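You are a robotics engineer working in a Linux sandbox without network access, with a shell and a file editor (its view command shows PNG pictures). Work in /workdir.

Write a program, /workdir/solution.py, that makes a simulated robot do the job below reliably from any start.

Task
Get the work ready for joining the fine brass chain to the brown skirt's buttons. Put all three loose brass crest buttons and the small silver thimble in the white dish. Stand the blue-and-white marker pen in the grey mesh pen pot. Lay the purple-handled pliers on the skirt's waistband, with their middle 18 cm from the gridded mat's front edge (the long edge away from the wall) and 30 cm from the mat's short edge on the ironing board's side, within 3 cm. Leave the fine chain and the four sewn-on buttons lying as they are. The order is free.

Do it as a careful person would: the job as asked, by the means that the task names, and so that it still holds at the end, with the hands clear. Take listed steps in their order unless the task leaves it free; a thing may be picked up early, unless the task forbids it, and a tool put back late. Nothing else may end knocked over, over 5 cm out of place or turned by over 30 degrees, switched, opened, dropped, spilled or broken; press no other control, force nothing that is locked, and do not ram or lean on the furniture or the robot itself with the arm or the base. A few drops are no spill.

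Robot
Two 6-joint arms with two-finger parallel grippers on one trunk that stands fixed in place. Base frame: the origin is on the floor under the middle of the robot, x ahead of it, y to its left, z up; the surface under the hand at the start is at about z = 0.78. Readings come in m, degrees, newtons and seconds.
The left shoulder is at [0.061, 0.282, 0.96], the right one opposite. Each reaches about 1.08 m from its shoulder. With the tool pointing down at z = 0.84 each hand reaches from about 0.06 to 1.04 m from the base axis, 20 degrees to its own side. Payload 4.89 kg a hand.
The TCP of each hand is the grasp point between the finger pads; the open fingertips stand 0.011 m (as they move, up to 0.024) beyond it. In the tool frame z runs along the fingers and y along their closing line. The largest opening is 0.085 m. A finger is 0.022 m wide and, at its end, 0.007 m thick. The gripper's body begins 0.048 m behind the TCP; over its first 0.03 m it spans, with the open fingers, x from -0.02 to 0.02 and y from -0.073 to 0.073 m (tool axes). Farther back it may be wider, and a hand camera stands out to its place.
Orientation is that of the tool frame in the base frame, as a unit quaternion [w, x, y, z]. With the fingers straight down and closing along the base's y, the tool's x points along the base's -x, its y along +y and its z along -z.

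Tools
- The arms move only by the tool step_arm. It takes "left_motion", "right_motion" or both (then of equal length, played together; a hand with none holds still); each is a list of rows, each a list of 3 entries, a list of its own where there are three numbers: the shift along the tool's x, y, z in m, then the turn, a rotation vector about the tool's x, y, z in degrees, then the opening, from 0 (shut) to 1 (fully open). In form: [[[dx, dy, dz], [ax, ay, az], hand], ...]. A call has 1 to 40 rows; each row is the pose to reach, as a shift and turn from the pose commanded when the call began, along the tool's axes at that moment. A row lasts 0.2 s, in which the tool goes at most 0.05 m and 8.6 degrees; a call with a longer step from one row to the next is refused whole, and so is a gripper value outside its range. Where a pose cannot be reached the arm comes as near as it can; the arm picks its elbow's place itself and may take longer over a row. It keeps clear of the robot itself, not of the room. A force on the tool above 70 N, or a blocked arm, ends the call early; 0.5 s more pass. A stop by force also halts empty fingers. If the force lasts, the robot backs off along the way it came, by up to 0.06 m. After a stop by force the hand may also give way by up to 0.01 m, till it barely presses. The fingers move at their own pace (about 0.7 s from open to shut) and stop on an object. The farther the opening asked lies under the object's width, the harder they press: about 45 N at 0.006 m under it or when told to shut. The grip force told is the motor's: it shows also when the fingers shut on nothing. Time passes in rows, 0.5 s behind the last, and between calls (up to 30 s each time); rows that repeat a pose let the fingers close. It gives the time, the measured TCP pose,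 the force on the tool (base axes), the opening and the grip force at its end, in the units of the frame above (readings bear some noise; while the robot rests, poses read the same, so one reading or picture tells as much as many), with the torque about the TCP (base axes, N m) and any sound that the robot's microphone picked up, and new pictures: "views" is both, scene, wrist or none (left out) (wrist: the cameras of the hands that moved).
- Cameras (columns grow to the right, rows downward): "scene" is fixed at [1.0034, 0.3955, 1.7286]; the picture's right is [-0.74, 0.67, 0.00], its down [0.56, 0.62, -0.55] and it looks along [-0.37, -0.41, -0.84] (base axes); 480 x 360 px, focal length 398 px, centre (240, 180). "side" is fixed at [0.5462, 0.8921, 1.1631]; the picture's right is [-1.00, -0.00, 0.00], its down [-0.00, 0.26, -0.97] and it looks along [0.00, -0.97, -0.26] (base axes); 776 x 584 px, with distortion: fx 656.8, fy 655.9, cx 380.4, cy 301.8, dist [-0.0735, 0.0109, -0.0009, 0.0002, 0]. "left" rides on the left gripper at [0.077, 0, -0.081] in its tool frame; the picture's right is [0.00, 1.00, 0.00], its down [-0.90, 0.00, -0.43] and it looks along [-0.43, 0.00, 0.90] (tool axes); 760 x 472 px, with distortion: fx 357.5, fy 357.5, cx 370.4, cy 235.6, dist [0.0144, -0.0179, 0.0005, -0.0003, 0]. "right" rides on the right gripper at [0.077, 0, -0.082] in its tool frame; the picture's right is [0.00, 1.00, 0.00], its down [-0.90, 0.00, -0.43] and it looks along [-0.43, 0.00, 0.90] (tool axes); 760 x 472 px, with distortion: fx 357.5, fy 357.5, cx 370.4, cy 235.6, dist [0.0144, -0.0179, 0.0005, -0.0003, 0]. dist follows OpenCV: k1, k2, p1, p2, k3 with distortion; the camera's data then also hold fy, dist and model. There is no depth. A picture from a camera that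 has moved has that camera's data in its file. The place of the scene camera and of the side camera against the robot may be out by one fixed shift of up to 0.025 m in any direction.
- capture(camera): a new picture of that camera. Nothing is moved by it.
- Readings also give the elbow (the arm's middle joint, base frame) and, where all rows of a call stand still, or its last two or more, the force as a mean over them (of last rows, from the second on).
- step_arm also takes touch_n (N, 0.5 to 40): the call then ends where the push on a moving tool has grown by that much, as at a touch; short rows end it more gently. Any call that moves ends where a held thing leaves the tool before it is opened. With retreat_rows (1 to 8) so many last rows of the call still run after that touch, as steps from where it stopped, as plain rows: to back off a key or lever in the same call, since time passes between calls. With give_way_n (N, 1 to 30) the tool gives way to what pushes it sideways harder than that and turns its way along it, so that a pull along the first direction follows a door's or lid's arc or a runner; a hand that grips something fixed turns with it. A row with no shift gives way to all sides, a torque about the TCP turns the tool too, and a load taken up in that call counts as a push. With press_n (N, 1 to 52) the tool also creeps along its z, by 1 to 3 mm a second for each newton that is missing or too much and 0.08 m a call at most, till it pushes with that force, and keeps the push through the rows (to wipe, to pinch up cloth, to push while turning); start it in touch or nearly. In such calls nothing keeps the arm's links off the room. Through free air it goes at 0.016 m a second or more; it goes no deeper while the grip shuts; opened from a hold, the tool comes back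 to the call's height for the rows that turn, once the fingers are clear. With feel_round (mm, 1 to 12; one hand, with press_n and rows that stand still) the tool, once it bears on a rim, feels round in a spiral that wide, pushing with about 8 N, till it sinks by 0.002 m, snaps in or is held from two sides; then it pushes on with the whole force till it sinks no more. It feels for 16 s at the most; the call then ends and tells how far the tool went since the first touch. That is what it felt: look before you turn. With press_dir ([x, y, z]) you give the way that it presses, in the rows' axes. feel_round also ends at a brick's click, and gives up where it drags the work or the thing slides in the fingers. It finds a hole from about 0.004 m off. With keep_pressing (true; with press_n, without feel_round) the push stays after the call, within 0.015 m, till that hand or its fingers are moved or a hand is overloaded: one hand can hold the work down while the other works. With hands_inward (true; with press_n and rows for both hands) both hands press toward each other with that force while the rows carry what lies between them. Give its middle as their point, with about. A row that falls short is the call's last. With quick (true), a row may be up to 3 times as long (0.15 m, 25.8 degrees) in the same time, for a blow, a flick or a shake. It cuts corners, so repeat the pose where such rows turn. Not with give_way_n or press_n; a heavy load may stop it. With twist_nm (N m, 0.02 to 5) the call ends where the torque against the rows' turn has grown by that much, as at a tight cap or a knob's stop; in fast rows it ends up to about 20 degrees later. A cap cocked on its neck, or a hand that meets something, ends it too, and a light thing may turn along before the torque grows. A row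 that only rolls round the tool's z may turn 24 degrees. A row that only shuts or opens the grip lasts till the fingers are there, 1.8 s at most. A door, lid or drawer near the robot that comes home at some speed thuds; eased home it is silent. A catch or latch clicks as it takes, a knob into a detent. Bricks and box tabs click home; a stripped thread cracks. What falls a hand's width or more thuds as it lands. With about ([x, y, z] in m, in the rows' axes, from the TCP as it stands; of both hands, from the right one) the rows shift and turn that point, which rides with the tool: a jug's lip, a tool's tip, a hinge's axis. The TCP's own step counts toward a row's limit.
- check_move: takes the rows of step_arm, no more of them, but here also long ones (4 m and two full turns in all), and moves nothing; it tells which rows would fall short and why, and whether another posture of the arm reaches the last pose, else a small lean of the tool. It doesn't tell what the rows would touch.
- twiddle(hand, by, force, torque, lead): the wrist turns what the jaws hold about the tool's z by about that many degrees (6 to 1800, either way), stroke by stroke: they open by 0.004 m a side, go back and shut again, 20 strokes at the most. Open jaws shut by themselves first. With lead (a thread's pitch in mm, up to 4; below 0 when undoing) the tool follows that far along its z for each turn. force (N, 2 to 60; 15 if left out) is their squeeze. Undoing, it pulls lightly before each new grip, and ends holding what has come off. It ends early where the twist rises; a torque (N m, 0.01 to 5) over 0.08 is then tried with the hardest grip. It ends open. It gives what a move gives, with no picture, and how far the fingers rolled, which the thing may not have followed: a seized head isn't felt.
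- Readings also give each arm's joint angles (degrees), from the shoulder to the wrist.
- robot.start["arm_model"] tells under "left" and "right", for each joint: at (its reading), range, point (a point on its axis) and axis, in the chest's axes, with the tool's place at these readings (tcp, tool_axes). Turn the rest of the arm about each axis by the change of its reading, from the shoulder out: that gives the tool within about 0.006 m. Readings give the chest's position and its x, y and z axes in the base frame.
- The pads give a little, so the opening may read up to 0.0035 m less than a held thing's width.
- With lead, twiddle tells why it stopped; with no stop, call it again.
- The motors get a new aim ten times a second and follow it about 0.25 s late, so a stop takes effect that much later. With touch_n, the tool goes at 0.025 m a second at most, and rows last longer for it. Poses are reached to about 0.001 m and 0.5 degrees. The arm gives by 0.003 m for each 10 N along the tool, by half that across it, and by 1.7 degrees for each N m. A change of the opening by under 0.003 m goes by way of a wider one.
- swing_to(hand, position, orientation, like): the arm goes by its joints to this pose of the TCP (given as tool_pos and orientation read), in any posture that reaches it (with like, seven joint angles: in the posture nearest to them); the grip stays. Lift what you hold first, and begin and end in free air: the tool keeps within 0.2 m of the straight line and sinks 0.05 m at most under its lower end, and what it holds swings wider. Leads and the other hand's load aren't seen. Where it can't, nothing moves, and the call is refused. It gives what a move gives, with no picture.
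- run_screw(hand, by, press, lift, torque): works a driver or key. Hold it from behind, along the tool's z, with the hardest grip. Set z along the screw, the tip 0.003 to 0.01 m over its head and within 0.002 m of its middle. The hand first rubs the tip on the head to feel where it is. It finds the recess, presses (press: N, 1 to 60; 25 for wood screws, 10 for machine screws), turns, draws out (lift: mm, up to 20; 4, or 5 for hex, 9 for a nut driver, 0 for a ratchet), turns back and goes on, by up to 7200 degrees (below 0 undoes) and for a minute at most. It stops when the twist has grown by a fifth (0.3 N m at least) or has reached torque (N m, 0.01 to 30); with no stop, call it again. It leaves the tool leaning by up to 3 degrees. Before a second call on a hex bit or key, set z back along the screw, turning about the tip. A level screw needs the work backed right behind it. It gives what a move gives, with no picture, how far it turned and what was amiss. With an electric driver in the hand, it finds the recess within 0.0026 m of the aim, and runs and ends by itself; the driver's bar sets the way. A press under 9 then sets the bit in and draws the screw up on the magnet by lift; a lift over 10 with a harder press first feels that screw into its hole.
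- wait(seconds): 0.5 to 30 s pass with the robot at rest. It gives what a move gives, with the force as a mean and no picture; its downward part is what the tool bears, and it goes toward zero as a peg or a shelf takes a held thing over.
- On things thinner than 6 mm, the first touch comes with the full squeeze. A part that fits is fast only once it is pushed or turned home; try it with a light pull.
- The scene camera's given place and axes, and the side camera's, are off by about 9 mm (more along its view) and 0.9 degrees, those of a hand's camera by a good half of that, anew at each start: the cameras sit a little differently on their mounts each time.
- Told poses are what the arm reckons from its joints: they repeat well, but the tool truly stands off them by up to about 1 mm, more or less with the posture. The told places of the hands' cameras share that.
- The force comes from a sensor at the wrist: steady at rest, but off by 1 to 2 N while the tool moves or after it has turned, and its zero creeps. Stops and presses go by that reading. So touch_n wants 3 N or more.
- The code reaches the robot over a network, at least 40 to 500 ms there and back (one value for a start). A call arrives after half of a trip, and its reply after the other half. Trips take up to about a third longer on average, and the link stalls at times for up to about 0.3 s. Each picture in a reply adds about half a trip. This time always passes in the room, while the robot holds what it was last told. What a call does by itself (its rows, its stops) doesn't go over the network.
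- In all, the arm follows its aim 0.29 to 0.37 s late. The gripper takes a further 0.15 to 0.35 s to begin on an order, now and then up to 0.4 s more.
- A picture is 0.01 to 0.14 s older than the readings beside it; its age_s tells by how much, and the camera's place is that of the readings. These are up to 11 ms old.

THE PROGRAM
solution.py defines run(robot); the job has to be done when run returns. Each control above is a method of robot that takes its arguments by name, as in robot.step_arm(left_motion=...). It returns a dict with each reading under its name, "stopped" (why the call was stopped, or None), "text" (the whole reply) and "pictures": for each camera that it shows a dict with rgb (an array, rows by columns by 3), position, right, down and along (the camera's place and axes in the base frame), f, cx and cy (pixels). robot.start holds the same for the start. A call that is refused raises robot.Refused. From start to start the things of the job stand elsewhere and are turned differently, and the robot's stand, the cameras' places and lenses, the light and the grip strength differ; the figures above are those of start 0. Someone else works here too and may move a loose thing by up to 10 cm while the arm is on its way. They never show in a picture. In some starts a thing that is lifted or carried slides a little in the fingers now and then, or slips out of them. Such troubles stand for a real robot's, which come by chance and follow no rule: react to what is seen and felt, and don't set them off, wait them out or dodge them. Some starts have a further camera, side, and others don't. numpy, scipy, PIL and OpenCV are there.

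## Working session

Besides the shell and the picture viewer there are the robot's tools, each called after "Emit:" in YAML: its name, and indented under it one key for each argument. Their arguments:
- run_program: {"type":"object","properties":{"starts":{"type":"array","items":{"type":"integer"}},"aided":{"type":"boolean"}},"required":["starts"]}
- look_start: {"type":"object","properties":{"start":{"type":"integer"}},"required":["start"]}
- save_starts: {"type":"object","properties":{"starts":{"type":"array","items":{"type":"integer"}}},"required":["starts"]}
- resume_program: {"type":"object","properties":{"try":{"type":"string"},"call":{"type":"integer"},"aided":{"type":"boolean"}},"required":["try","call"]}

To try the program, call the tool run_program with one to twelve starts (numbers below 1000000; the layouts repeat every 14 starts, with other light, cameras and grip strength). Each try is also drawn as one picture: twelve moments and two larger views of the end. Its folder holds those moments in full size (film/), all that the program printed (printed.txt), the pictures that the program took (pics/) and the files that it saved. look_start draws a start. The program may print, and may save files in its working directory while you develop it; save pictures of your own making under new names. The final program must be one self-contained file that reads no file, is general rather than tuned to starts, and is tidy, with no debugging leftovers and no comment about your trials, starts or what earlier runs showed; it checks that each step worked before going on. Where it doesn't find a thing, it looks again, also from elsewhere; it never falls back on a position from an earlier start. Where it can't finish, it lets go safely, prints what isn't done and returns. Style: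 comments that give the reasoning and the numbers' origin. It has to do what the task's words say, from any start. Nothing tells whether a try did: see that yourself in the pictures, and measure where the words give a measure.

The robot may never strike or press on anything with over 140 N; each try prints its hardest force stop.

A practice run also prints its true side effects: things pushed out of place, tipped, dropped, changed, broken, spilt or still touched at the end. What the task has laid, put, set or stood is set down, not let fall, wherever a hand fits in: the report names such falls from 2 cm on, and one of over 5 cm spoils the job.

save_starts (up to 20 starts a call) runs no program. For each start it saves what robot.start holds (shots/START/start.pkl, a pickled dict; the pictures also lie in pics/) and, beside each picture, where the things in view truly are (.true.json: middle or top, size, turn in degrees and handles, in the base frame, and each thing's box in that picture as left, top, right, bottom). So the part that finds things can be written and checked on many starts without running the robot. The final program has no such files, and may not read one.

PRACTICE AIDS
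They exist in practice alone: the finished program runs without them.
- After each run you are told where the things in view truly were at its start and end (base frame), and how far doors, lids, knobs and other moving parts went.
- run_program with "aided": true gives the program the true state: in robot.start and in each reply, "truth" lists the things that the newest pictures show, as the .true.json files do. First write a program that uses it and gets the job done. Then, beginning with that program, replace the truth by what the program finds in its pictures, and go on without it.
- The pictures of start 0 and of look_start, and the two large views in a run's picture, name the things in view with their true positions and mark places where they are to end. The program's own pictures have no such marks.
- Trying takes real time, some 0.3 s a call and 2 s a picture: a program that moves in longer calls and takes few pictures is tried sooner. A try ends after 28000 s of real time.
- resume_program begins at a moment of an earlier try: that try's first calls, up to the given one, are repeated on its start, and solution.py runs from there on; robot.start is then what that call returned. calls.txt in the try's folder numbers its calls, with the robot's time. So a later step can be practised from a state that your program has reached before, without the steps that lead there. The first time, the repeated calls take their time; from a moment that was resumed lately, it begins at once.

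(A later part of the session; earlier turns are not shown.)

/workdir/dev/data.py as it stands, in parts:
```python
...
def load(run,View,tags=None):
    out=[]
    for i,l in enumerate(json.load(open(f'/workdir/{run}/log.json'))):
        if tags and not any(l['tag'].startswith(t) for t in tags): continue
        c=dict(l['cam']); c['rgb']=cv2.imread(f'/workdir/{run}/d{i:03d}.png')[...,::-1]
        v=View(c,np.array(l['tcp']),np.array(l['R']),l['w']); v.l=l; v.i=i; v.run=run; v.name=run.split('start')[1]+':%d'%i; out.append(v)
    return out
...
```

Emit:
run_program:
  starts: [1008,1009,1010,1011,1012,1013,1014]

```text
start 1008: the program ran to its end; ended at 377 s after 218 calls; force stops 0; side effects: none; picture: runs/031_start1008/film.png
truly, at the start (base frame, m): spare crest button middle [0.78, 0.25, 0.785], turned -70.0 degrees; white dish middle [0.584, 0.264, 0.79], turned -29.0 degrees; spare crest button middle [0.765, 0.21, 0.785], turned 40.0 degrees; spare crest button middle [0.835, 0.26, 0.785], turned -150.0 degrees; thimble middle [0.462, 0.194, 0.791], turned 130.0 degrees; fabric marker middle [0.515, -0.025, 0.789], turned -100.0 degrees; pen pot middle [0.643, -0.245, 0.829], turned -22.0 degrees; chain-nose pliers middle [0.665, -0.095, 0.784], turned 0.0 degrees; gathered skirt middle [0.992, -0.155, 0.786], its own corners [[0.848, -0.002, 0.789], [0.864, -0.311, 0.788], [1.247, -0.427, 0.783], [1.24, 0.106, 0.783]], 100% lying open; fine brass chain middle [0.918, -0.088, 0.788]
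truly, at the end (base frame, m): spare crest button middle [0.583, 0.282, 0.787], turned -70.0 degrees; white dish middle [0.584, 0.264, 0.79], turned -29.0 degrees; spare crest button middle [0.582, 0.248, 0.787], turned 39.0 degrees; spare crest button middle [0.599, 0.263, 0.787], turned -149.0 degrees; thimble middle [0.567, 0.264, 0.795], turned 132.0 degrees; fabric marker middle [0.662, -0.246, 0.851], turned 2.0 degrees; pen pot middle [0.643, -0.245, 0.829], turned -22.0 degrees; chain-nose pliers middle [0.901, -0.3, 0.788], turned -80.0 degrees; gathered skirt middle [0.992, -0.155, 0.786], its own corners [[0.848, -0.002, 0.789], [0.864, -0.312, 0.786], [1.247, -0.427, 0.783], [1.24, 0.106, 0.783]], 100% lying open; fine brass chain middle [0.918, -0.088, 0.788]
truly, parts that move: chain-nose pliers grip turns from 17 (shut) to 0 (open) degrees: 17 at the start, -0 to 17.3 on the way, 17.3 at the end; ring side turns from 0 (shut) to -30 (open) degrees: 0 at the start, 0 to 0 on the way, 0 at the end; ring side turns from 0 (shut) to -30 (open) degrees: -0 at the start, -0 to -0 on the way, -0 at the end
All done and checked.

start 1009: the program ran to its end; ended at 433 s after 243 calls; force stops 0; side effects: none; picture: runs/031_start1009/film.png
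truly, at the start (base frame, m): spare crest button middle [0.78, 0.3, 0.785], turned -70.0 degrees; white dish middle [0.503, 0.199, 0.79], turned -10.0 degrees; spare crest button middle [0.765, 0.26, 0.785], turned 40.0 degrees; spare crest button middle [0.835, 0.31, 0.785], turned -150.0 degrees; thimble middle [0.652, 0.219, 0.791], turned -45.0 degrees; fabric marker middle [0.52, -0.059, 0.789], turned 54.0 degrees; pen pot middle [0.62, -0.459, 0.829], turned -53.0 degrees; chain-nose pliers middle [0.662, 0.099, 0.784], turned 0.0 degrees; gathered skirt middle [0.992, -0.105, 0.786], its own corners [[0.848, 0.048, 0.789], [0.864, -0.262, 0.788], [1.247, -0.377, 0.783], [1.24, 0.155, 0.783]], 100% lying open; fine brass chain middle [0.918, -0.038, 0.788]; chain-nose pliers grip middle [0.66, 0.12, 0.783], turned to 17.0 degrees (shut 17.0, open 0.0); sewn crest button middle [0.877, -0.155, 0.787], turned -93.0 degrees; sewn crest button middle [0.87, -0.061, 0.786], turned -89.0 degrees
truly, at the end (base frame, m): spare crest button middle [0.501, 0.185, 0.787], turned -68.0 degrees; white dish middle [0.503, 0.199, 0.79], turned -10.0 degrees; spare crest button middle [0.502, 0.214, 0.787], turned 41.0 degrees; spare crest button middle [0.517, 0.199, 0.787], turned -151.0 degrees; thimble middle [0.486, 0.199, 0.795], turned -45.0 degrees; fabric marker middle [0.639, -0.459, 0.851], turned 1.0 degrees; pen pot middle [0.62, -0.459, 0.829], turned -53.0 degrees; chain-nose pliers middle [0.902, -0.249, 0.788], turned -81.0 degrees; gathered skirt middle [0.992, -0.105, 0.786], its own corners [[0.848, 0.048, 0.789], [0.864, -0.262, 0.786], [1.247, -0.377, 0.783], [1.24, 0.155, 0.783]], 100% lying open; fine brass chain middle [0.918, -0.038, 0.788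]
truly, parts that move: chain-nose pliers grip turns from 17 (shut) to 0 (open) degrees: 17 at the start, -0 to 17 on the way, 16.4 at the end; ring side turns from 0 (shut) to -30 (open) degrees: -0 at the start, -0 to -0 on the way, -0 at the end; ring side turns from 0 (shut) to -30 (open) degrees: 0 at the start, 0 to 0 on the way, 0 at the end; ring side turns from 0 (shut) to -30 (open) degrees: -0 at the start, -0 to -0 on the way, -0 at the end; ring side turns from 0 (shut) to -30 (open) degrees: 0 at the start, 0 to 0 on the way, 0 at the end
All done and checked.

start 1010: the program ran to its end; ended at 392 s after 218 calls; force stops 0; side effects: none; picture: runs/031_start1010/film.png
truly, at the start (base frame, m): spare crest button middle [0.78, 0.25, 0.785], turned -70.0 degrees; white dish middle [0.513, 0.36, 0.79], turned -97.0 degrees; spare crest button middle [0.765, 0.21, 0.785], turned 40.0 degrees; spare crest button middle [0.835, 0.26, 0.785], turned -150.0 degrees; thimble middle [0.529, 0.531, 0.791], turned 100.0 degrees; fabric marker middle [0.57, -0.13, 0.789], turned 161.0 degrees; pen pot middle [0.621, -0.417, 0.829], turned 144.0 degrees; chain-nose pliers middle [0.62, 0.073, 0.784], turned 0.0 degrees; gathered skirt middle [0.992, -0.155, 0.786], its own corners [[0.848, -0.002, 0.789], [0.864, -0.311, 0.788], [1.247, -0.427, 0.783], [1.24, 0.106, 0.783]], 100% lying open; fine brass chain middle [0.918, -0.088, 0.788]; chain-nose pliers grip middle [0.618, 0.094, 0.783], turned to 17.0 degrees (shut 17.0, open 0.0)
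truly, at the end (base frame, m): spare crest button middle [0.512, 0.379, 0.787], turned -69.0 degrees; white dish middle [0.513, 0.36, 0.79], turned -97.0 degrees; spare crest button middle [0.511, 0.343, 0.787], turned 40.0 degrees; spare crest button middle [0.528, 0.36, 0.787], turned -150.0 degrees; thimble middle [0.496, 0.362, 0.795], turned 100.0 degrees; fabric marker middle [0.64, -0.416, 0.851], turned -1.0 degrees; pen pot middle [0.621, -0.417, 0.829], turned 144.0 degrees; chain-nose pliers middle [0.903, -0.299, 0.788], turned -80.0 degrees; gathered skirt middle [0.992, -0.155, 0.786], its own corners [[0.848, -0.002, 0.789], [0.864, -0.312, 0.786], [1.247, -0.427, 0.783], [1.24, 0.106, 0.783]], 100% lying open; fine brass chain middle [0.918, -0.088, 0.788]
truly, parts that move: chain-nose pliers grip turns from 17 (shut) to 0 (open) degrees: 17 at the start, -0 to 17 on the way, 16.9 at the end; ring side turns from 0 (shut) to -30 (open) degrees: -0 at the start, -0 to -0 on the way, -0 at the end
All done and checked.

start 1011: the program ran to its end; ended at 354 s after 220 calls; force stops 0; side effects: none; picture: runs/031_start1011/film.png
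truly, at the start (base frame, m): spare crest button middle [0.78, 0.3, 0.785], turned -70.0 degrees; white dish middle [0.554, 0.273, 0.79], turned -140.0 degrees; spare crest button middle [0.765, 0.26, 0.785], turned 40.0 degrees; spare crest button middle [0.835, 0.31, 0.785], turned -150.0 degrees; thimble middle [0.688, 0.483, 0.791], turned 101.0 degrees; fabric marker middle [0.579, -0.11, 0.789], turned 170.0 degrees; pen pot middle [0.512, -0.369, 0.829], turned -10.0 degrees; chain-nose pliers middle [0.628, -0.002, 0.784], turned 0.0 degrees; gathered skirt middle [0.992, -0.105, 0.786], its own corners [[0.848, 0.048, 0.789], [0.864, -0.261, 0.788], [1.247, -0.377, 0.783], [1.24, 0.156, 0.783]], 100% lying open; fine brass chain middle [0.918, -0.038, 0.788]
truly, at the end (base frame, m): spare crest button middle [0.554, 0.257, 0.787], turned -70.0 degrees; white dish middle [0.554, 0.273, 0.79], turned -140.0 degrees; spare crest button middle [0.537, 0.272, 0.787], turned 39.0 degrees; spare crest button middle [0.553, 0.288, 0.787], turned -150.0 degrees; thimble middle [0.57, 0.275, 0.795], turned 100.0 degrees; fabric marker middle [0.534, -0.368, 0.852], turned 7.0 degrees; pen pot middle [0.512, -0.369, 0.829], turned -9.0 degrees; chain-nose pliers middle [0.901, -0.246, 0.788], turned -81.0 degrees; gathered skirt middle [0.992, -0.105, 0.786], its own corners [[0.848, 0.048, 0.789], [0.864, -0.262, 0.786], [1.247, -0.377, 0.783], [1.24, 0.156, 0.783]], 100% lying open; fine brass chain middle [0.918, -0.038, 0.788]
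truly, parts that move: chain-nose pliers grip turns from 17 (shut) to 0 (open) degrees: 17 at the start, -0 to 17 on the way, 16.1 at the end; ring side turns from 0 (shut) to -30 (open) degrees: 0 at the start, 0 to 0 on the way, 0 at the end; ring side turns from 0 (shut) to -30 (open) degrees: 0 at the start, 0 to 0 on the way, 0 at the end; ring side turns from 0 (shut) to -30 (open) degrees: 0 at the start, 0 to 0 on the way, 0 at the end
All done and checked.

start 1012: the program ran to its end; ended at 392 s after 240 calls; force stops 0; side effects: none; picture: runs/031_start1012/film.png
truly, at the start (base frame, m): spare crest button middle [0.78, 0.25, 0.785], turned -70.0 degrees; white dish middle [0.62, 0.301, 0.79], turned 178.0 degrees; spare crest button middle [0.765, 0.21, 0.785], turned 40.0 degrees; spare crest button middle [0.835, 0.26, 0.785], turned -150.0 degrees; thimble middle [0.594, 0.074, 0.791], turned -11.0 degrees; fabric marker middle [0.542, -0.274, 0.789], turned -67.0 degrees; pen pot middle [0.647, -0.32, 0.829], turned -101.0 degrees; chain-nose pliers middle [0.636, -0.055, 0.784], turned 0.0 degrees; gathered skirt middle [0.992, -0.155, 0.786], its own corners [[0.848, -0.002, 0.789], [0.864, -0.312, 0.788], [1.247, -0.427, 0.783], [1.24, 0.105, 0.783]], 100% lying open; fine brass chain middle [0.918, -0.088, 0.788]; chain-nose pliers grip middle [0.634, -0.034, 0.783], turned to 17.0 degrees (shut 17.0, open 0.0)
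truly, at the end (base frame, m): spare crest button middle [0.62, 0.319, 0.787], turned -68.0 degrees; white dish middle [0.62, 0.301, 0.79], turned 178.0 degrees; spare crest button middle [0.617, 0.284, 0.787], turned 40.0 degrees; spare crest button middle [0.635, 0.302, 0.787], turned -150.0 degrees; thimble middle [0.603, 0.303, 0.795], turned -11.0 degrees; fabric marker middle [0.666, -0.321, 0.851], turned -179.0 degrees; pen pot middle [0.647, -0.32, 0.829], turned -101.0 degrees; chain-nose pliers middle [0.902, -0.299, 0.788], turned -80.0 degrees; gathered skirt middle [0.992, -0.155, 0.786], its own corners [[0.848, -0.002, 0.789], [0.864, -0.312, 0.786], [1.247, -0.427, 0.783], [1.24, 0.105, 0.783]], 100% lying open; fine brass chain middle [0.918, -0.088, 0.788]
truly, parts that move: chain-nose pliers grip turns from 17 (shut) to 0 (open) degrees: 17 at the start, -0 to 17.5 on the way, 16.4 at the end; ring side turns from 0 (shut) to -30 (open) degrees: -0 at the start, -0 to -0 on the way, -0 at the end
All done and checked.

start 1013: the program ran to its end; ended at 510 s after 280 calls; force stops 0; side effects: none; picture: runs/031_start1013/film.png
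truly, at the start (base frame, m): spare crest button middle [0.78, 0.25, 0.785], turned -70.0 degrees; white dish middle [0.51, 0.066, 0.79], turned 90.0 degrees; spare crest button middle [0.765, 0.21, 0.785], turned 40.0 degrees; spare crest button middle [0.835, 0.26, 0.785], turned -150.0 degrees; thimble middle [0.69, 0.234, 0.791], turned -143.0 degrees; fabric marker middle [0.688, -0.112, 0.789], turned 85.0 degrees; pen pot middle [0.611, -0.237, 0.829], turned -84.0 degrees; chain-nose pliers middle [0.656, 0.004, 0.784], turned 0.0 degrees; gathered skirt middle [0.992, -0.155, 0.786], its own corners [[0.848, -0.002, 0.789], [0.864, -0.312, 0.788], [1.247, -0.427, 0.783], [1.24, 0.105, 0.783]], 100% lying open; fine brass chain middle [0.918, -0.088, 0.788]; chain-nose pliers grip middle [0.654, 0.025, 0.783], turned to 17.0 degrees (shut 17.0, open 0.0); sewn crest button middle [0.877, -0.205, 0.787], turned -93.0 degrees; sewn crest button middle [0.87, -0.111, 0.786], turned -89.0 degrees
truly, at the end (base frame, m): spare crest button middle [0.508, 0.083, 0.787], turned -69.0 degrees; white dish middle [0.51, 0.066, 0.79], turned 90.0 degrees; spare crest button middle [0.509, 0.049, 0.787], turned 37.0 degrees; spare crest button middle [0.526, 0.065, 0.787], turned -148.0 degrees; thimble middle [0.493, 0.066, 0.795], turned -143.0 degrees; fabric marker middle [0.63, -0.239, 0.851], turned -1.0 degrees; pen pot middle [0.611, -0.237, 0.829], turned -84.0 degrees; chain-nose pliers middle [0.901, -0.3, 0.788], turned -78.0 degrees; gathered skirt middle [0.992, -0.155, 0.786], its own corners [[0.848, -0.002, 0.789], [0.864, -0.312, 0.786], [1.247, -0.427, 0.783], [1.24, 0.105, 0.783]], 100% lying open; fine brass chain middle [0.918, -0.088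, 0.788]
truly, parts that move: chain-nose pliers grip turns from 17 (shut) to 0 (open) degrees: 17 at the start, -0 to 17.2 on the way, 17.2 at the end; ring side turns from 0 (shut) to -30 (open) degrees: -0 at the start, -0 to -0 on the way, -0 at the end
All done and checked.

start 1014: the program ran to its end; ended at 357 s after 222 calls; force stops 0; side effects: none; picture: runs/031_start1014/film.png
truly, at the start (base frame, m): spare crest button middle [0.78, 0.3, 0.785], turned -70.0 degrees; white dish middle [0.51, 0.174, 0.79], turned 8.0 degrees; spare crest button middle [0.765, 0.26, 0.785], turned 40.0 degrees; spare crest button middle [0.835, 0.31, 0.785], turned -150.0 degrees; thimble middle [0.686, 0.216, 0.791], turned 40.0 degrees; fabric marker middle [0.608, 0.03, 0.789], turned 146.0 degrees; pen pot middle [0.634, -0.156, 0.829], turned -80.0 degrees; chain-nose pliers middle [0.603, -0.045, 0.784], turned 0.0 degrees; gathered skirt middle [0.992, -0.105, 0.786], its own corners [[0.848, 0.048, 0.789], [0.864, -0.261, 0.788], [1.247, -0.377, 0.783], [1.24, 0.156, 0.783]], 100% lying open; fine brass chain middle [0.918, -0.038, 0.788]; chain-nose pliers grip middle [0.601, -0.024, 0.783], turned to 17.0 degrees (shut 17.0, open 0.0)
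truly, at the end (base frame, m): spare crest button middle [0.51, 0.159, 0.787], turned -69.0 degrees; white dish middle [0.51, 0.174, 0.79], turned 8.0 degrees; spare crest button middle [0.508, 0.19, 0.787], turned 40.0 degrees; spare crest button middle [0.493, 0.173, 0.787], turned -149.0 degrees; thimble middle [0.526, 0.173, 0.795], turned 42.0 degrees; fabric marker middle [0.654, -0.158, 0.851], turned -2.0 degrees; pen pot middle [0.634, -0.156, 0.829], turned -80.0 degrees; chain-nose pliers middle [0.901, -0.248, 0.788], turned -81.0 degrees; gathered skirt middle [0.992, -0.105, 0.786], its own corners [[0.848, 0.048, 0.789], [0.864, -0.262, 0.786], [1.247, -0.377, 0.783], [1.24, 0.156, 0.783]], 100% lying open; fine brass chain middle [0.918, -0.038, 0.788]
truly, parts that move: chain-nose pliers grip turns from 17 (shut) to 0 (open) degrees: 17 at the start, -0 to 17 on the way, 16 at the end; ring side turns from 0 (shut) to -30 (open) degrees: 0 at the start, 0 to 0 on the way, 0 at the end; ring side turns from 0 (shut) to -30 (open) degrees: -0 at the start, -0 to -0 on the way, -0 at the end; ring side turns from 0 (shut) to -30 (open) degrees: 0 at the start, 0 to 0 on the way, 0 at the end; ring side turns from 0 (shut) to -30 (open) degrees: 0 at the start, 0 to 0 on the way, 0 at the end; ring side turns from 0 (shut) to -30 (open) degrees: 0 at the start, 0 to 0 on the way, 0 at the end
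All done and checked.
```

```bash
cd /workdir && md5sum solution.py dev/core.py && ls -d runs/03[1-9]*
```

```text
7c5c1851628f20857dc5801fb5cca6ae  solution.py
7c5c1851628f20857dc5801fb5cca6ae  dev/core.py
runs/031_start1008
runs/031_start1009
runs/031_start1010
runs/031_start1011
runs/031_start1012
runs/031_start1013
runs/031_start1014
```

Emit:
run_program:
  starts: [1015,1016,1017,1018,1019,1020,1021]

```text
start 1015: the program ran to its end; ended at 359 s after 218 calls; force stops 0; side effects: none; picture: runs/032_start1015/film.png
truly, at the start (base frame, m): spare crest button middle [0.73, 0.25, 0.785], turned -70.0 degrees; white dish middle [0.532, 0.408, 0.79], turned -20.0 degrees; spare crest button middle [0.715, 0.21, 0.785], turned 40.0 degrees; spare crest button middle [0.785, 0.26, 0.785], turned -150.0 degrees; thimble middle [0.531, 0.496, 0.791], turned -155.0 degrees; fabric marker middle [0.472, 0.057, 0.789], turned 163.0 degrees; pen pot middle [0.513, -0.375, 0.829], turned -6.0 degrees; chain-nose pliers middle [0.603, -0.018, 0.784], turned 0.0 degrees; gathered skirt middle [0.942, -0.155, 0.786], its own corners [[0.798, -0.002, 0.789], [0.814, -0.311, 0.788], [1.197, -0.427, 0.783], [1.19, 0.106, 0.783]], 100% lying open; fine brass chain middle [0.868, -0.088, 0.788]; chain-nose pliers grip middle [0.601, 0.003, 0.783], turned to 17.0 degrees (shut 17.0, open 0.0); sewn crest button middle [0.82, -0.111, 0.786], turned -89.0 degrees; sewn crest button middle [0.827, -0.205, 0.787], turned -93.0 degrees; sewn crest button middle [0.855, -0.109, 0.786], turned -58.0 degrees
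truly, at the end (base frame, m): spare crest button middle [0.531, 0.424, 0.787], turned -67.0 degrees; white dish middle [0.532, 0.408, 0.79], turned -20.0 degrees; spare crest button middle [0.547, 0.407, 0.787], turned 40.0 degrees; spare crest button middle [0.532, 0.391, 0.787], turned -150.0 degrees; thimble middle [0.515, 0.409, 0.795], turned -111.0 degrees; fabric marker middle [0.533, -0.376, 0.851], turned -1.0 degrees; pen pot middle [0.513, -0.375, 0.829], turned -6.0 degrees; chain-nose pliers middle [0.851, -0.299, 0.788], turned -77.0 degrees; gathered skirt middle [0.942, -0.155, 0.786], its own corners [[0.798, -0.002, 0.789], [0.814, -0.312, 0.786], [1.197, -0.427, 0.783], [1.19, 0.106, 0.783]], 100% lying open; fine brass chain middle [0.868, -0.088, 0.788]
truly, parts that move: chain-nose pliers grip turns from 17 (shut) to 0 (open) degrees: 17 at the start, 8.2 to 17.8 on the way, 17.8 at the end; ring side turns from 0 (shut) to -30 (open) degrees: 0 at the start, 0 to 0 on the way, 0 at the end; ring side turns from 0 (shut) to -30 (open) degrees: -0 at the start, -0 to -0 on the way, -0 at the end
All done and checked.

start 1016: the program ran to its end; ended at 355 s after 218 calls; force stops 0; side effects: none; picture: runs/032_start1016/film.png
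truly, at the start (base frame, m): spare crest button middle [0.78, 0.3, 0.785], turned -70.0 degrees; white dish middle [0.647, 0.176, 0.79], turned 6.0 degrees; spare crest button middle [0.765, 0.26, 0.785], turned 40.0 degrees; spare crest button middle [0.835, 0.31, 0.785], turned -150.0 degrees; thimble middle [0.682, 0.537, 0.791], turned 14.0 degrees; fabric marker middle [0.633, -0.285, 0.789], turned -172.0 degrees; pen pot middle [0.486, -0.101, 0.829], turned 96.0 degrees; chain-nose pliers middle [0.605, -0.018, 0.784], turned 0.0 degrees; gathered skirt middle [0.992, -0.105, 0.786], its own corners [[0.848, 0.048, 0.789], [0.864, -0.261, 0.788], [1.247, -0.377, 0.783], [1.24, 0.156, 0.783]], 100% lying open; fine brass chain middle [0.918, -0.038, 0.788]; chain-nose pliers grip middle [0.603, 0.003, 0.783], turned to 17.0 degrees (shut 17.0, open 0.0)
truly, at the end (base frame, m): spare crest button middle [0.661, 0.177, 0.787], turned -69.0 degrees; white dish middle [0.647, 0.176, 0.79], turned 6.0 degrees; spare crest button middle [0.647, 0.192, 0.787], turned 39.0 degrees; spare crest button middle [0.645, 0.159, 0.787], turned -151.0 degrees; thimble middle [0.63, 0.174, 0.795], turned 12.0 degrees; fabric marker middle [0.505, -0.103, 0.851], turned 1.0 degrees; pen pot middle [0.486, -0.101, 0.829], turned 96.0 degrees; chain-nose pliers middle [0.9, -0.251, 0.788], turned -79.0 degrees; gathered skirt middle [0.992, -0.105, 0.786], its own corners [[0.848, 0.048, 0.789], [0.864, -0.262, 0.786], [1.247, -0.377, 0.783], [1.24, 0.156, 0.783]], 100% lying open; fine brass chain middle [0.918, -0.038, 0.788]
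truly, parts that move: chain-nose pliers grip turns from 17 (shut) to 0 (open) degrees: 17 at the start, -0 to 17.4 on the way, 17.4 at the end; ring side turns from 0 (shut) to -30 (open) degrees: 0 at the start, 0 to 0 on the way, 0 at the end; ring side turns from 0 (shut) to -30 (open) degrees: -0 at the start, -0 to -0 on the way, -0 at the end; ring side turns from 0 (shut) to -30 (open) degrees: 0 at the start, 0 to 0 on the way, 0 at the end; ring side turns from 0 (shut) to -30 (open) degrees: 0 at the start, 0 to 0 on the way, 0 at the end; ring side turns from 0 (shut) to -30 (open) degrees: 0 at the start, 0 to 0 on the way, 0 at the end
All done and checked.

start 1017: the program ran to its end; ended at 356 s after 218 calls; force stops 0; side effects: none; picture: runs/032_start1017/film.png
truly, at the start (base frame, m): spare crest button middle [0.78, 0.25, 0.785], turned -70.0 degrees; white dish middle [0.508, 0.321, 0.79], turned -100.0 degrees; spare crest button middle [0.765, 0.21, 0.785], turned 40.0 degrees; spare crest button middle [0.835, 0.26, 0.785], turned -150.0 degrees; thimble middle [0.57, 0.436, 0.791], turned -6.0 degrees; fabric marker middle [0.609, -0.101, 0.789], turned 13.0 degrees; pen pot middle [0.586, -0.281, 0.829], turned 10.0 degrees; chain-nose pliers middle [0.599, 0.016, 0.784], turned 0.0 degrees; gathered skirt middle [0.992, -0.155, 0.786], its own corners [[0.848, -0.002, 0.789], [0.864, -0.311, 0.788], [1.247, -0.427, 0.783], [1.24, 0.106, 0.783]], 100% lying open; fine brass chain middle [0.918, -0.088, 0.788]; chain-nose pliers grip middle [0.597, 0.037, 0.783], turned to 17.0 degrees (shut 17.0, open 0.0); thread spool middle [0.92, 0.405, 0.801], turned -90.0 degrees
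truly, at the end (base frame, m): spare crest button middle [0.506, 0.305, 0.787], turned -70.0 degrees; white dish middle [0.508, 0.321, 0.79], turned -100.0 degrees; spare crest button middle [0.489, 0.321, 0.787], turned 40.0 degrees; spare crest button middle [0.506, 0.338, 0.787], turned -151.0 degrees; thimble middle [0.524, 0.321, 0.795], turned -7.0 degrees; fabric marker middle [0.605, -0.284, 0.851], turned -2.0 degrees; pen pot middle [0.586, -0.281, 0.829], turned 10.0 degrees; chain-nose pliers middle [0.902, -0.301, 0.788], turned -80.0 degrees; gathered skirt middle [0.992, -0.155, 0.786], its own corners [[0.848, -0.002, 0.789], [0.864, -0.312, 0.786], [1.247, -0.427, 0.783], [1.24, 0.106, 0.783]], 100% lying open; fine brass chain middle [0.918, -0.088, 0.788]
truly, parts that move: chain-nose pliers grip turns from 17 (shut) to 0 (open) degrees: 17 at the start, -0 to 17.4 on the way, 17.4 at the end; ring side turns from 0 (shut) to -30 (open) degrees: -0 at the start, -0 to -0 on the way, -0 at the end
All done and checked.

start 1018: the program ran to its end; ended at 385 s after 219 calls; force stops 0; side effects: none; picture: runs/032_start1018/film.png
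truly, at the start (base frame, m): spare crest button middle [0.73, 0.25, 0.785], turned -70.0 degrees; white dish middle [0.519, 0.124, 0.79], turned 80.0 degrees; spare crest button middle [0.715, 0.21, 0.785], turned 40.0 degrees; spare crest button middle [0.785, 0.26, 0.785], turned -150.0 degrees; thimble middle [0.563, 0.281, 0.791], turned -158.0 degrees; fabric marker middle [0.626, -0.185, 0.789], turned -104.0 degrees; pen pot middle [0.436, -0.18, 0.829], turned -3.0 degrees; chain-nose pliers middle [0.571, -0.085, 0.784], turned 0.0 degrees; gathered skirt middle [0.942, -0.155, 0.786], its own corners [[0.798, -0.002, 0.789], [0.814, -0.311, 0.788], [1.197, -0.427, 0.783], [1.19, 0.106, 0.783]], 100% lying open; fine brass chain middle [0.868, -0.088, 0.788]; chain-nose pliers grip middle [0.569, -0.064, 0.783], turned to 17.0 degrees (shut 17.0, open 0.0)
truly, at the end (base frame, m): spare crest button middle [0.518, 0.109, 0.787], turned -68.0 degrees; white dish middle [0.519, 0.124, 0.79], turned 80.0 degrees; spare crest button middle [0.518, 0.141, 0.787], turned 39.0 degrees; spare crest button middle [0.533, 0.124, 0.787], turned -150.0 degrees; thimble middle [0.502, 0.124, 0.795], turned -156.0 degrees; fabric marker middle [0.456, -0.182, 0.851], turned -2.0 degrees; pen pot middle [0.436, -0.18, 0.829], turned -3.0 degrees; chain-nose pliers middle [0.852, -0.299, 0.788], turned -80.0 degrees; gathered skirt middle [0.942, -0.155, 0.786], its own corners [[0.798, -0.002, 0.789], [0.814, -0.312, 0.786], [1.197, -0.427, 0.783], [1.19, 0.106, 0.783]], 100% lying open; fine brass chain middle [0.868, -0.088, 0.788]
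truly, parts that move: chain-nose pliers grip turns from 17 (shut) to 0 (open) degrees: 17 at the start, -0 to 17 on the way, 16.3 at the end; ring side turns from 0 (shut) to -30 (open) degrees: -0 at the start, -0 to -0 on the way, -0 at the end
All done and checked.

start 1019: the program ran to its end; ended at 354 s after 218 calls; force stops 0; side effects: none; picture: runs/032_start1019/film.png
truly, at the start (base frame, m): spare crest button middle [0.73, 0.2, 0.785], turned -70.0 degrees; white dish middle [0.543, 0.063, 0.79], turned -41.0 degrees; spare crest button middle [0.715, 0.16, 0.785], turned 40.0 degrees; spare crest button middle [0.785, 0.21, 0.785], turned -150.0 degrees; thimble middle [0.624, 0.184, 0.791], turned -34.0 degrees; fabric marker middle [0.598, -0.26, 0.789], turned 129.0 degrees; pen pot middle [0.616, -0.534, 0.829], turned -30.0 degrees; chain-nose pliers middle [0.62, -0.151, 0.784], turned 0.0 degrees; gathered skirt middle [0.942, -0.205, 0.786], its own corners [[0.798, -0.052, 0.789], [0.814, -0.362, 0.788], [1.197, -0.477, 0.783], [1.19, 0.055, 0.783]], 100% lying open; fine brass chain middle [0.868, -0.138, 0.788]; chain-nose pliers grip middle [0.618, -0.13, 0.783], turned to 17.0 degrees (shut 17.0, open 0.0)
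truly, at the end (base frame, m): spare crest button middle [0.543, 0.08, 0.787], turned -70.0 degrees; white dish middle [0.543, 0.063, 0.79], turned -41.0 degrees; spare crest button middle [0.524, 0.063, 0.787], turned 39.0 degrees; spare crest button middle [0.542, 0.047, 0.787], turned -152.0 degrees; thimble middle [0.559, 0.064, 0.795], turned -32.0 degrees; fabric marker middle [0.635, -0.536, 0.851], turned 2.0 degrees; pen pot middle [0.616, -0.534, 0.829], turned -30.0 degrees; chain-nose pliers middle [0.852, -0.351, 0.788], turned -79.0 degrees; gathered skirt middle [0.942, -0.205, 0.786], its own corners [[0.798, -0.052, 0.789], [0.814, -0.362, 0.786], [1.197, -0.477, 0.783], [1.19, 0.055, 0.783]], 100% lying open; fine brass chain middle [0.868, -0.138, 0.788]
truly, parts that move: chain-nose pliers grip turns from 17 (shut) to 0 (open) degrees: 17 at the start, 5.2 to 17.4 on the way, 17.4 at the end; ring side turns from 0 (shut) to -30 (open) degrees: -0 at the start, -0 to -0 on the way, -0 at the end
All done and checked.

start 1020: the program ran to its end; ended at 479 s after 242 calls; force stops 0; side effects: none; picture: runs/032_start1020/film.png
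truly, at the start (base frame, m): spare crest button middle [0.73, 0.2, 0.785], turned -70.0 degrees; white dish middle [0.59, 0.092, 0.79], turned 21.0 degrees; spare crest button middle [0.715, 0.16, 0.785], turned 40.0 degrees; spare crest button middle [0.785, 0.21, 0.785], turned -150.0 degrees; thimble middle [0.531, 0.375, 0.791], turned 169.0 degrees; fabric marker middle [0.481, -0.229, 0.789], turned 13.0 degrees; pen pot middle [0.548, -0.496, 0.829], turned 68.0 degrees; chain-nose pliers middle [0.59, -0.103, 0.784], turned 0.0 degrees; gathered skirt middle [0.942, -0.205, 0.786], its own corners [[0.798, -0.052, 0.789], [0.814, -0.362, 0.788], [1.197, -0.477, 0.783], [1.19, 0.055, 0.783]], 100% lying open; fine brass chain middle [0.868, -0.138, 0.788]; thread spool middle [0.87, 0.355, 0.801], turned -90.0 degrees
truly, at the end (base frame, m): spare crest button middle [0.588, 0.109, 0.787], turned -70.0 degrees; white dish middle [0.59, 0.092, 0.79], turned 21.0 degrees; spare crest button middle [0.573, 0.09, 0.787], turned 46.0 degrees; spare crest button middle [0.589, 0.075, 0.787], turned -150.0 degrees; thimble middle [0.605, 0.092, 0.795], turned 170.0 degrees; fabric marker middle [0.567, -0.495, 0.851], turned 1.0 degrees; pen pot middle [0.548, -0.496, 0.829], turned 68.0 degrees; chain-nose pliers middle [0.85, -0.351, 0.788], turned -78.0 degrees; gathered skirt middle [0.942, -0.205, 0.786], its own corners [[0.798, -0.052, 0.789], [0.814, -0.362, 0.786], [1.197, -0.477, 0.783], [1.19, 0.055, 0.783]], 100% lying open; fine brass chain middle [0.868, -0.138, 0.788]
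truly, parts that move: chain-nose pliers grip turns from 17 (shut) to 0 (open) degrees: 17 at the start, 7.1 to 17.5 on the way, 17.5 at the end; ring side turns from 0 (shut) to -30 (open) degrees: -0 at the start, -0 to -0 on the way, -0 at the end; ring side turns from 0 (shut) to -30 (open) degrees: 0 at the start, 0 to 0 on the way, 0 at the end
All done and checked.

start 1021: the program ran to its end; ended at 347 s after 220 calls; force stops 0; side effects: none; picture: runs/032_start1021/film.png
truly, at the start (base frame, m): spare crest button middle [0.78, 0.3, 0.785], turned -70.0 degrees; white dish middle [0.603, 0.15, 0.79], turned 139.0 degrees; spare crest button middle [0.765, 0.26, 0.785], turned 40.0 degrees; spare crest button middle [0.835, 0.31, 0.785], turned -150.0 degrees; thimble middle [0.476, 0.35, 0.791], turned 102.0 degrees; fabric marker middle [0.576, -0.128, 0.789], turned -4.0 degrees; pen pot middle [0.546, -0.216, 0.829], turned -37.0 degrees; chain-nose pliers middle [0.584, 0.003, 0.784], turned 0.0 degrees; gathered skirt middle [0.992, -0.105, 0.786], its own corners [[0.848, 0.048, 0.789], [0.864, -0.261, 0.788], [1.247, -0.377, 0.783], [1.24, 0.156, 0.783]], 100% lying open; fine brass chain middle [0.918, -0.038, 0.788]; chain-nose pliers grip middle [0.582, 0.024, 0.783], turned to 17.0 degrees (shut 17.0, open 0.0)
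truly, at the end (base frame, m): spare crest button middle [0.602, 0.167, 0.787], turned -69.0 degrees; white dish middle [0.603, 0.15, 0.79], turned 139.0 degrees; spare crest button middle [0.602, 0.134, 0.787], turned 40.0 degrees; spare crest button middle [0.585, 0.15, 0.787], turned -150.0 degrees; thimble middle [0.619, 0.149, 0.795], turned 101.0 degrees; fabric marker middle [0.565, -0.219, 0.851], turned 0.0 degrees; pen pot middle [0.546, -0.216, 0.829], turned -37.0 degrees; chain-nose pliers middle [0.902, -0.249, 0.788], turned -80.0 degrees; gathered skirt middle [0.992, -0.105, 0.786], its own corners [[0.848, 0.048, 0.789], [0.864, -0.262, 0.786], [1.247, -0.377, 0.783], [1.24, 0.156, 0.783]], 100% lying open; fine brass chain middle [0.918, -0.038, 0.788]
truly, parts that move: chain-nose pliers grip turns from 17 (shut) to 0 (open) degrees: 17 at the start, -0 to 17.4 on the way, 17.4 at the end; ring side turns from 0 (shut) to -30 (open) degrees: 0 at the start, 0 to 0 on the way, 0 at the end; ring side turns from 0 (shut) to -30 (open) degrees: -0 at the start, -0 to -0 on the way, -0 at the end; ring side turns from 0 (shut) to -30 (open) degrees: 0 at the start, 0 to 0 on the way, 0 at the end; ring side turns from 0 (shut) to -30 (open) degrees: 0 at the start, 0 to 0 on the way, 0 at the end
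All done and checked.
```

View /workdir/runs/031_start1013/film.png

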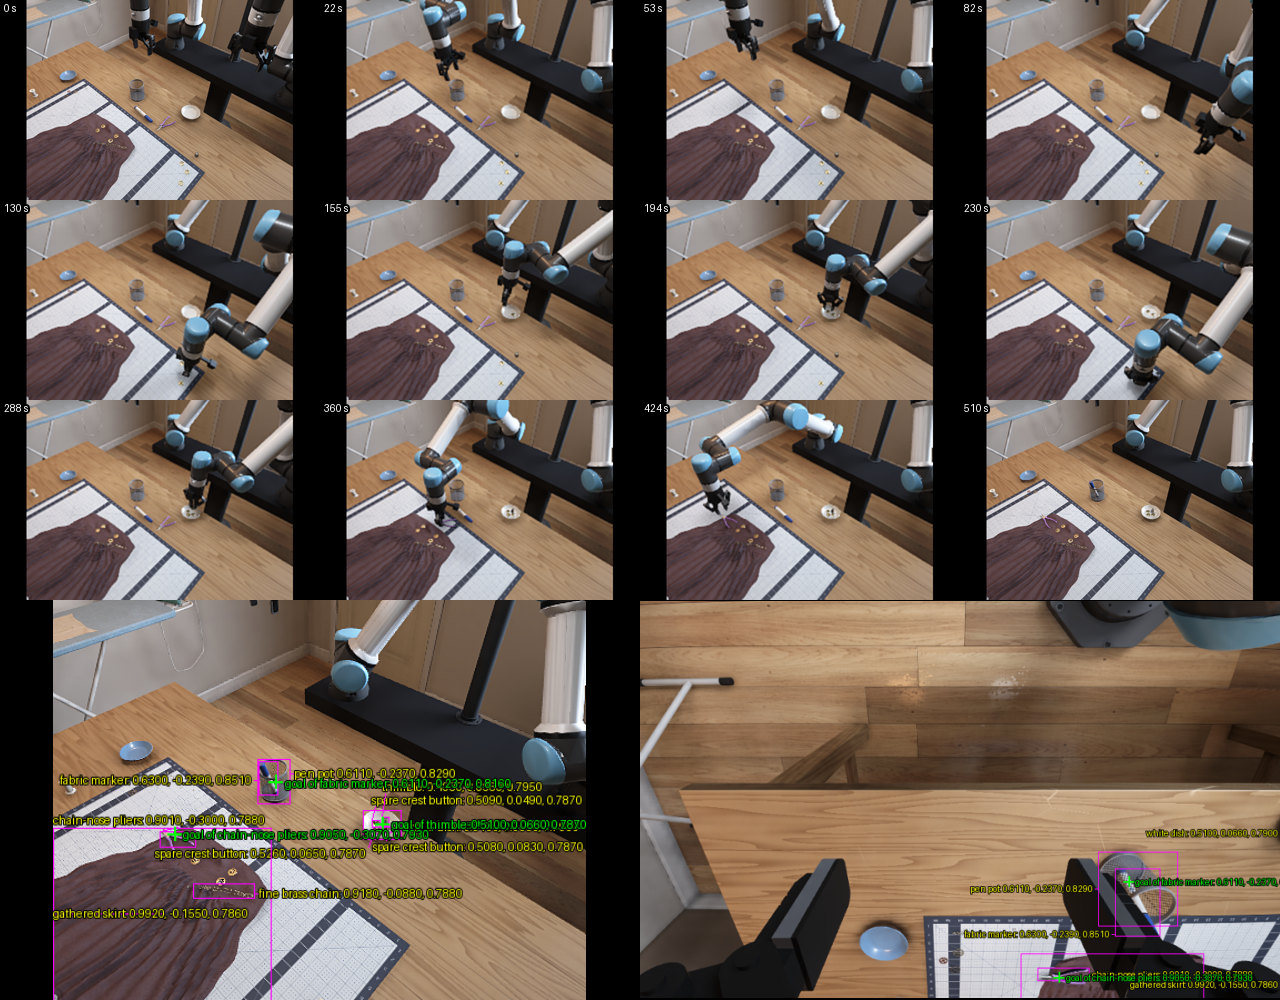

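```bash
cd /workdir && ls runs/031_start1013 runs/031_start1013/pics | head -30; for d in runs/031_start* runs/032_start*; do echo "$d pics=$(ls $d/pics/*.png | wc -l) $(awk '{print $4}' $d/calls.txt | sort | uniq -c | tr -s ' ' | tr '\n' ' ')"; done; cat runs/031_start1013/pics/$(ls runs/031_start1013/pics | grep json | sed -n 12p) | head -c 900
```

```text
runs/031_start1013:
calls.txt
film
film.png
pics
printed.txt
solution.py

runs/031_start1013/pics:
000_left.json
000_left.png
000_right.json
000_right.png
000_scene.json
000_scene.png
000_side.json
000_side.png
006_right.json
006_right.png
010_right.json
010_right.png
013_right.json
013_right.png
017_right.json
017_right.png
020_right.json
020_right.png
024_right.json
024_right.png
027_right.json
runs/031_start1008 pics=43  39 capture  30 check_move  149 step_arm 
runs/031_start1009 pics=48  44 capture  37 check_move  162 step_arm 
runs/031_start1010 pics=43  39 capture  30 check_move  149 step_arm 
runs/031_start1011 pics=43  39 capture  32 check_move  149 step_arm 
runs/031_start1012 pics=47  43 capture  35 check_move  162 step_arm 
runs/031_start1013 pics=53  49 capture  44 check_move  187 step_arm 
runs/031_start1014 pics=43  39 capture  32 check_move  151 step_arm 
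runs/032_start1015 pics=43  39 capture  30 check_move  149 step_arm 
runs/032_start1016 pics=43  39 capture  30 check_move  149 step_arm 
runs/032_start1017 pics=43  39 capture  30 check_move  149 step_arm 
runs/032_start1018 pics=43  39 capture  30 check_move  150 step_arm 
runs/032_start1019 pics=43  39 capture  30 check_move  149 step_arm 
runs/032_start1020 pics=46  42 capture  33 check_move  167 step_arm 
runs/032_start1021 pics=43  39 capture  32 check_move  149 step_arm 
{"position": [0.5223, 0.5213, 1.1817], "right": [-0.0003, 1.0, -0.0024], "down": [0.9027, 0.0013, 0.4301], "along": [0.4301, -0.0021, -0.9027], "f": 357.5, "cx": 370.4, "cy": 235.6, "fy": 357.5, "dist": [0.0144, -0.0179, 0.0005, -0.0003, 0], "model": "radial", "age_s": 0.032}
```

```bash
cd /workdir && python - <<'E'
import cv2, numpy as np, glob, os
def sheet(d, lo, hi, out, cols=5):
    fs=sorted(f for f in glob.glob(d+'/pics/*.png') if not os.path.basename(f).startswith('000'))
    fs=fs[lo:hi]; ims=[]
    for f in fs:
        im=cv2.resize(cv2.imread(f),(380,236),interpolation=cv2.INTER_AREA)
        cv2.putText(im,os.path.basename(f)[:-4],(4,16),0,0.55,(0,255,0),2); ims.append(im)
    while len(ims)%cols: ims.append(np.zeros_like(ims[0]))
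    cv2.imwrite(out,np.vstack([np.hstack(ims[i:i+cols]) for i in range(0,len(ims),cols)]))
for d in ['031_start1008','031_start1009','031_start1012','031_start1013','032_start1020']:
    import json
    fs=sorted(f for f in glob.glob('runs/'+d+'/pics/*.json') if not os.path.basename(f).startswith('000'))
    print(d,' '.join('%s%s:%.2f'%(os.path.basename(f)[:3],os.path.basename(f)[4],json.load(open(f))['position'][2]) for f in fs[14:]))
sheet('runs/031_start1009',14,44,'v/s1009.png',6)
sheet('runs/031_start1012',14,44,'v/s1012.png',6)
sheet('runs/031_start1013',14,50,'v/s1013.png',6)
sheet('runs/032_start1020',14,44,'v/s1020.png',6)
E
```

```text
031_start1008 059l:0.91 063l:0.91 077l:0.92 086l:0.97 092l:0.91 095l:0.91 109l:0.92 118l:0.97 124l:0.91 127l:0.91 140l:0.92 150l:0.97 153l:0.97 158l:0.92 170l:0.92 178l:0.97 185r:0.93 206r:1.04 211r:0.95 224r:1.08 232r:1.13 235r:1.13 239r:1.04 246l:0.97 249l:0.97
031_start1009 059l:0.91 063l:0.91 077l:0.92 087l:0.97 092l:0.90 096l:0.91 110l:0.92 119l:0.97 124l:0.91 128l:0.91 141l:0.92 150l:0.97 153l:0.97 159l:0.92 171l:0.92 179l:0.97 186r:0.93 195r:0.93 200r:1.07 203r:1.07 206r:1.07 211r:0.93 232r:1.02 237r:0.95 250r:1.08 258r:1.13 261r:1.13 266r:1.02 273l:0.97 276l:0.97
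031_start1012 059l:0.91 063l:0.90 077l:0.92 087l:0.97 092l:0.90 096l:0.91 110l:0.92 119l:0.97 125l:0.91 128l:0.90 141l:0.92 150l:0.97 154l:0.97 159l:0.92 171l:0.92 179l:0.97 186r:0.93 199r:1.07 203r:1.07 206r:1.07 210r:0.93 231r:1.04 235r:0.95 248r:1.08 256r:1.13 259r:1.13 263r:1.04 270l:0.97 273l:0.97
031_start1013 060l:0.91 064l:0.90 078l:0.92 088l:0.97 093l:0.90 097l:0.90 111l:0.92 120l:0.97 126l:0.91 129l:0.91 141l:0.91 144l:0.91 158l:0.92 167l:0.97 170l:0.97 175l:0.92 187l:0.92 195l:0.97 202r:0.93 217r:1.07 221r:1.07 224r:1.07 228r:0.93 244r:1.07 247r:1.07 250r:1.07 255r:0.93 275r:1.04 279r:0.95 292r:1.08 300r:1.13 303r:1.13 307r:1.04 314l:0.97 317l:0.97
032_start1020 060l:0.91 064l:0.90 078l:0.92 088l:0.97 094l:0.91 097l:0.91 111l:0.92 120l:0.97 125l:0.90 129l:0.90 141l:0.91 145l:0.91 157l:0.91 170l:0.92 179l:0.97 182l:0.97 188l:0.92 200l:0.92 207l:0.97 214r:0.93 235r:1.04 239r:0.95 252r:1.08 260r:1.13 263r:1.13 267r:1.04 274l:0.97 277l:0.97
```

```bash
cd /workdir && python - <<'E'
import cv2, numpy as np
def row(d,names):
    ims=[]
    for n in names:
        im=cv2.resize(cv2.imread(f'runs/{d}/pics/{n}.png'),(380,236),interpolation=cv2.INTER_AREA)
        cv2.putText(im,d[-4:]+' '+n,(4,16),0,0.55,(0,255,0),2); ims.append(im)
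    while len(ims)<5: ims.append(np.zeros_like(ims[0]))
    return np.hstack(ims)
R=[row('031_start1009',['186_right','195_right','203_right','211_right','232_right']),
   row('031_start1012',['186_right','203_right','210_right','231_right']),
   row('031_start1013',['202_right','221_right','228_right','247_right','255_right']),
   row('031_start1013',['126_left','129_left','141_left','144_left','158_left']),
   row('032_start1020',['125_left','129_left','141_left','145_left','157_left'])]
cv2.imwrite('v/a.png',np.vstack(R))
E
for s in 031_start1009 031_start1012 031_start1013 031_start1008; do echo == $s; python - <<E
L=[l.split() for l in open('runs/$s/calls.txt')]
caps=[i for i,l in enumerate(L) if l[-1]=='capture']
i0=caps[30 if '$s'!='031_start1013' else 32]
print(' '.join('%s:%s'%(l[1],l[-1][:4]) for l in L[i0:i0+48]))
E
done
```

```text
== 031_start1009
284.6:capt 286.1:step 288.6:step 289.6:step 291.4:step 292.8:step 293.9:step 294.1:chec 295.9:step 296.2:capt 296.7:chec 298.6:step 301.9:step 302.1:capt 302.6:chec 306.2:step 306.5:capt 306.9:chec 310.6:step 310.9:capt 311.4:chec 316.9:step 318.8:step 319.0:capt 320.5:step 323.0:step 324.1:step 326.3:step 328.0:step 328.3:chec 331.4:step 331.7:chec 337.4:step 338.5:step 338.8:chec 341.1:step 342.2:step 344.4:step 347.7:step 348.0:chec 348.3:chec 350.0:step 354.6:step 354.8:capt 355.3:chec 359.0:step 360.7:step 361.0:capt
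== 031_start1012
256.2:capt 257.5:step 259.9:step 260.9:step 263.0:step 264.6:step 264.7:chec 267.2:step 270.9:step 271.0:chec 272.8:step 276.0:step 276.1:capt 276.3:chec 279.9:step 280.0:capt 280.2:chec 283.8:step 284.0:capt 284.2:chec 288.1:step 289.9:step 289.9:capt 291.3:step 293.6:step 294.6:step 296.7:step 298.3:step 298.5:chec 300.7:step 300.8:chec 304.8:step 305.8:step 305.9:chec 308.2:step 309.2:step 311.2:step 314.4:step 314.5:chec 316.1:step 320.3:step 320.4:capt 320.6:chec 325.8:step 327.4:step 327.6:capt 328.7:step 331.0:step
== 031_start1013
316.0:capt 317.6:step 320.2:step 321.5:step 323.9:step 325.7:step 326.0:chec 328.6:step 328.9:chec 332.9:step 336.3:step 336.6:chec 338.8:step 340.2:step 340.5:capt 341.0:chec 344.8:step 345.2:capt 345.7:chec 349.4:step 349.8:capt 350.3:chec 355.9:step 357.9:step 358.2:capt 359.7:step 362.0:step 363.1:step 365.5:step 367.3:step 367.7:chec 368.8:step 369.2:chec 372.7:step 376.8:step 377.1:chec 379.1:step 381.0:step 381.4:capt 381.9:chec 385.6:step 385.9:capt 386.4:chec 390.2:step 390.5:capt 391.1:chec 397.8:step 399.7:step
== 031_start1008
271.7:capt 273.4:step 275.9:step 276.9:step 279.1:step 280.7:step 280.9:chec 283.4:step 283.6:chec 287.6:step 288.7:step 288.9:chec 291.2:step 292.2:step 294.5:step 297.7:step 297.9:chec 299.6:step 303.8:step 304.0:capt 304.3:chec 309.2:step 310.9:step 311.0:capt 312.3:step 314.7:step 315.8:step 317.2:step 319.3:step 319.5:chec 319.7:chec 319.9:chec 321.5:step 324.6:step 328.8:step 329.0:capt 331.9:step 340.5:step 343.7:step 343.9:chec 345.6:step 348.4:step 348.6:capt 349.0:chec 350.1:step 350.2:capt 350.7:chec 353.2:step
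```

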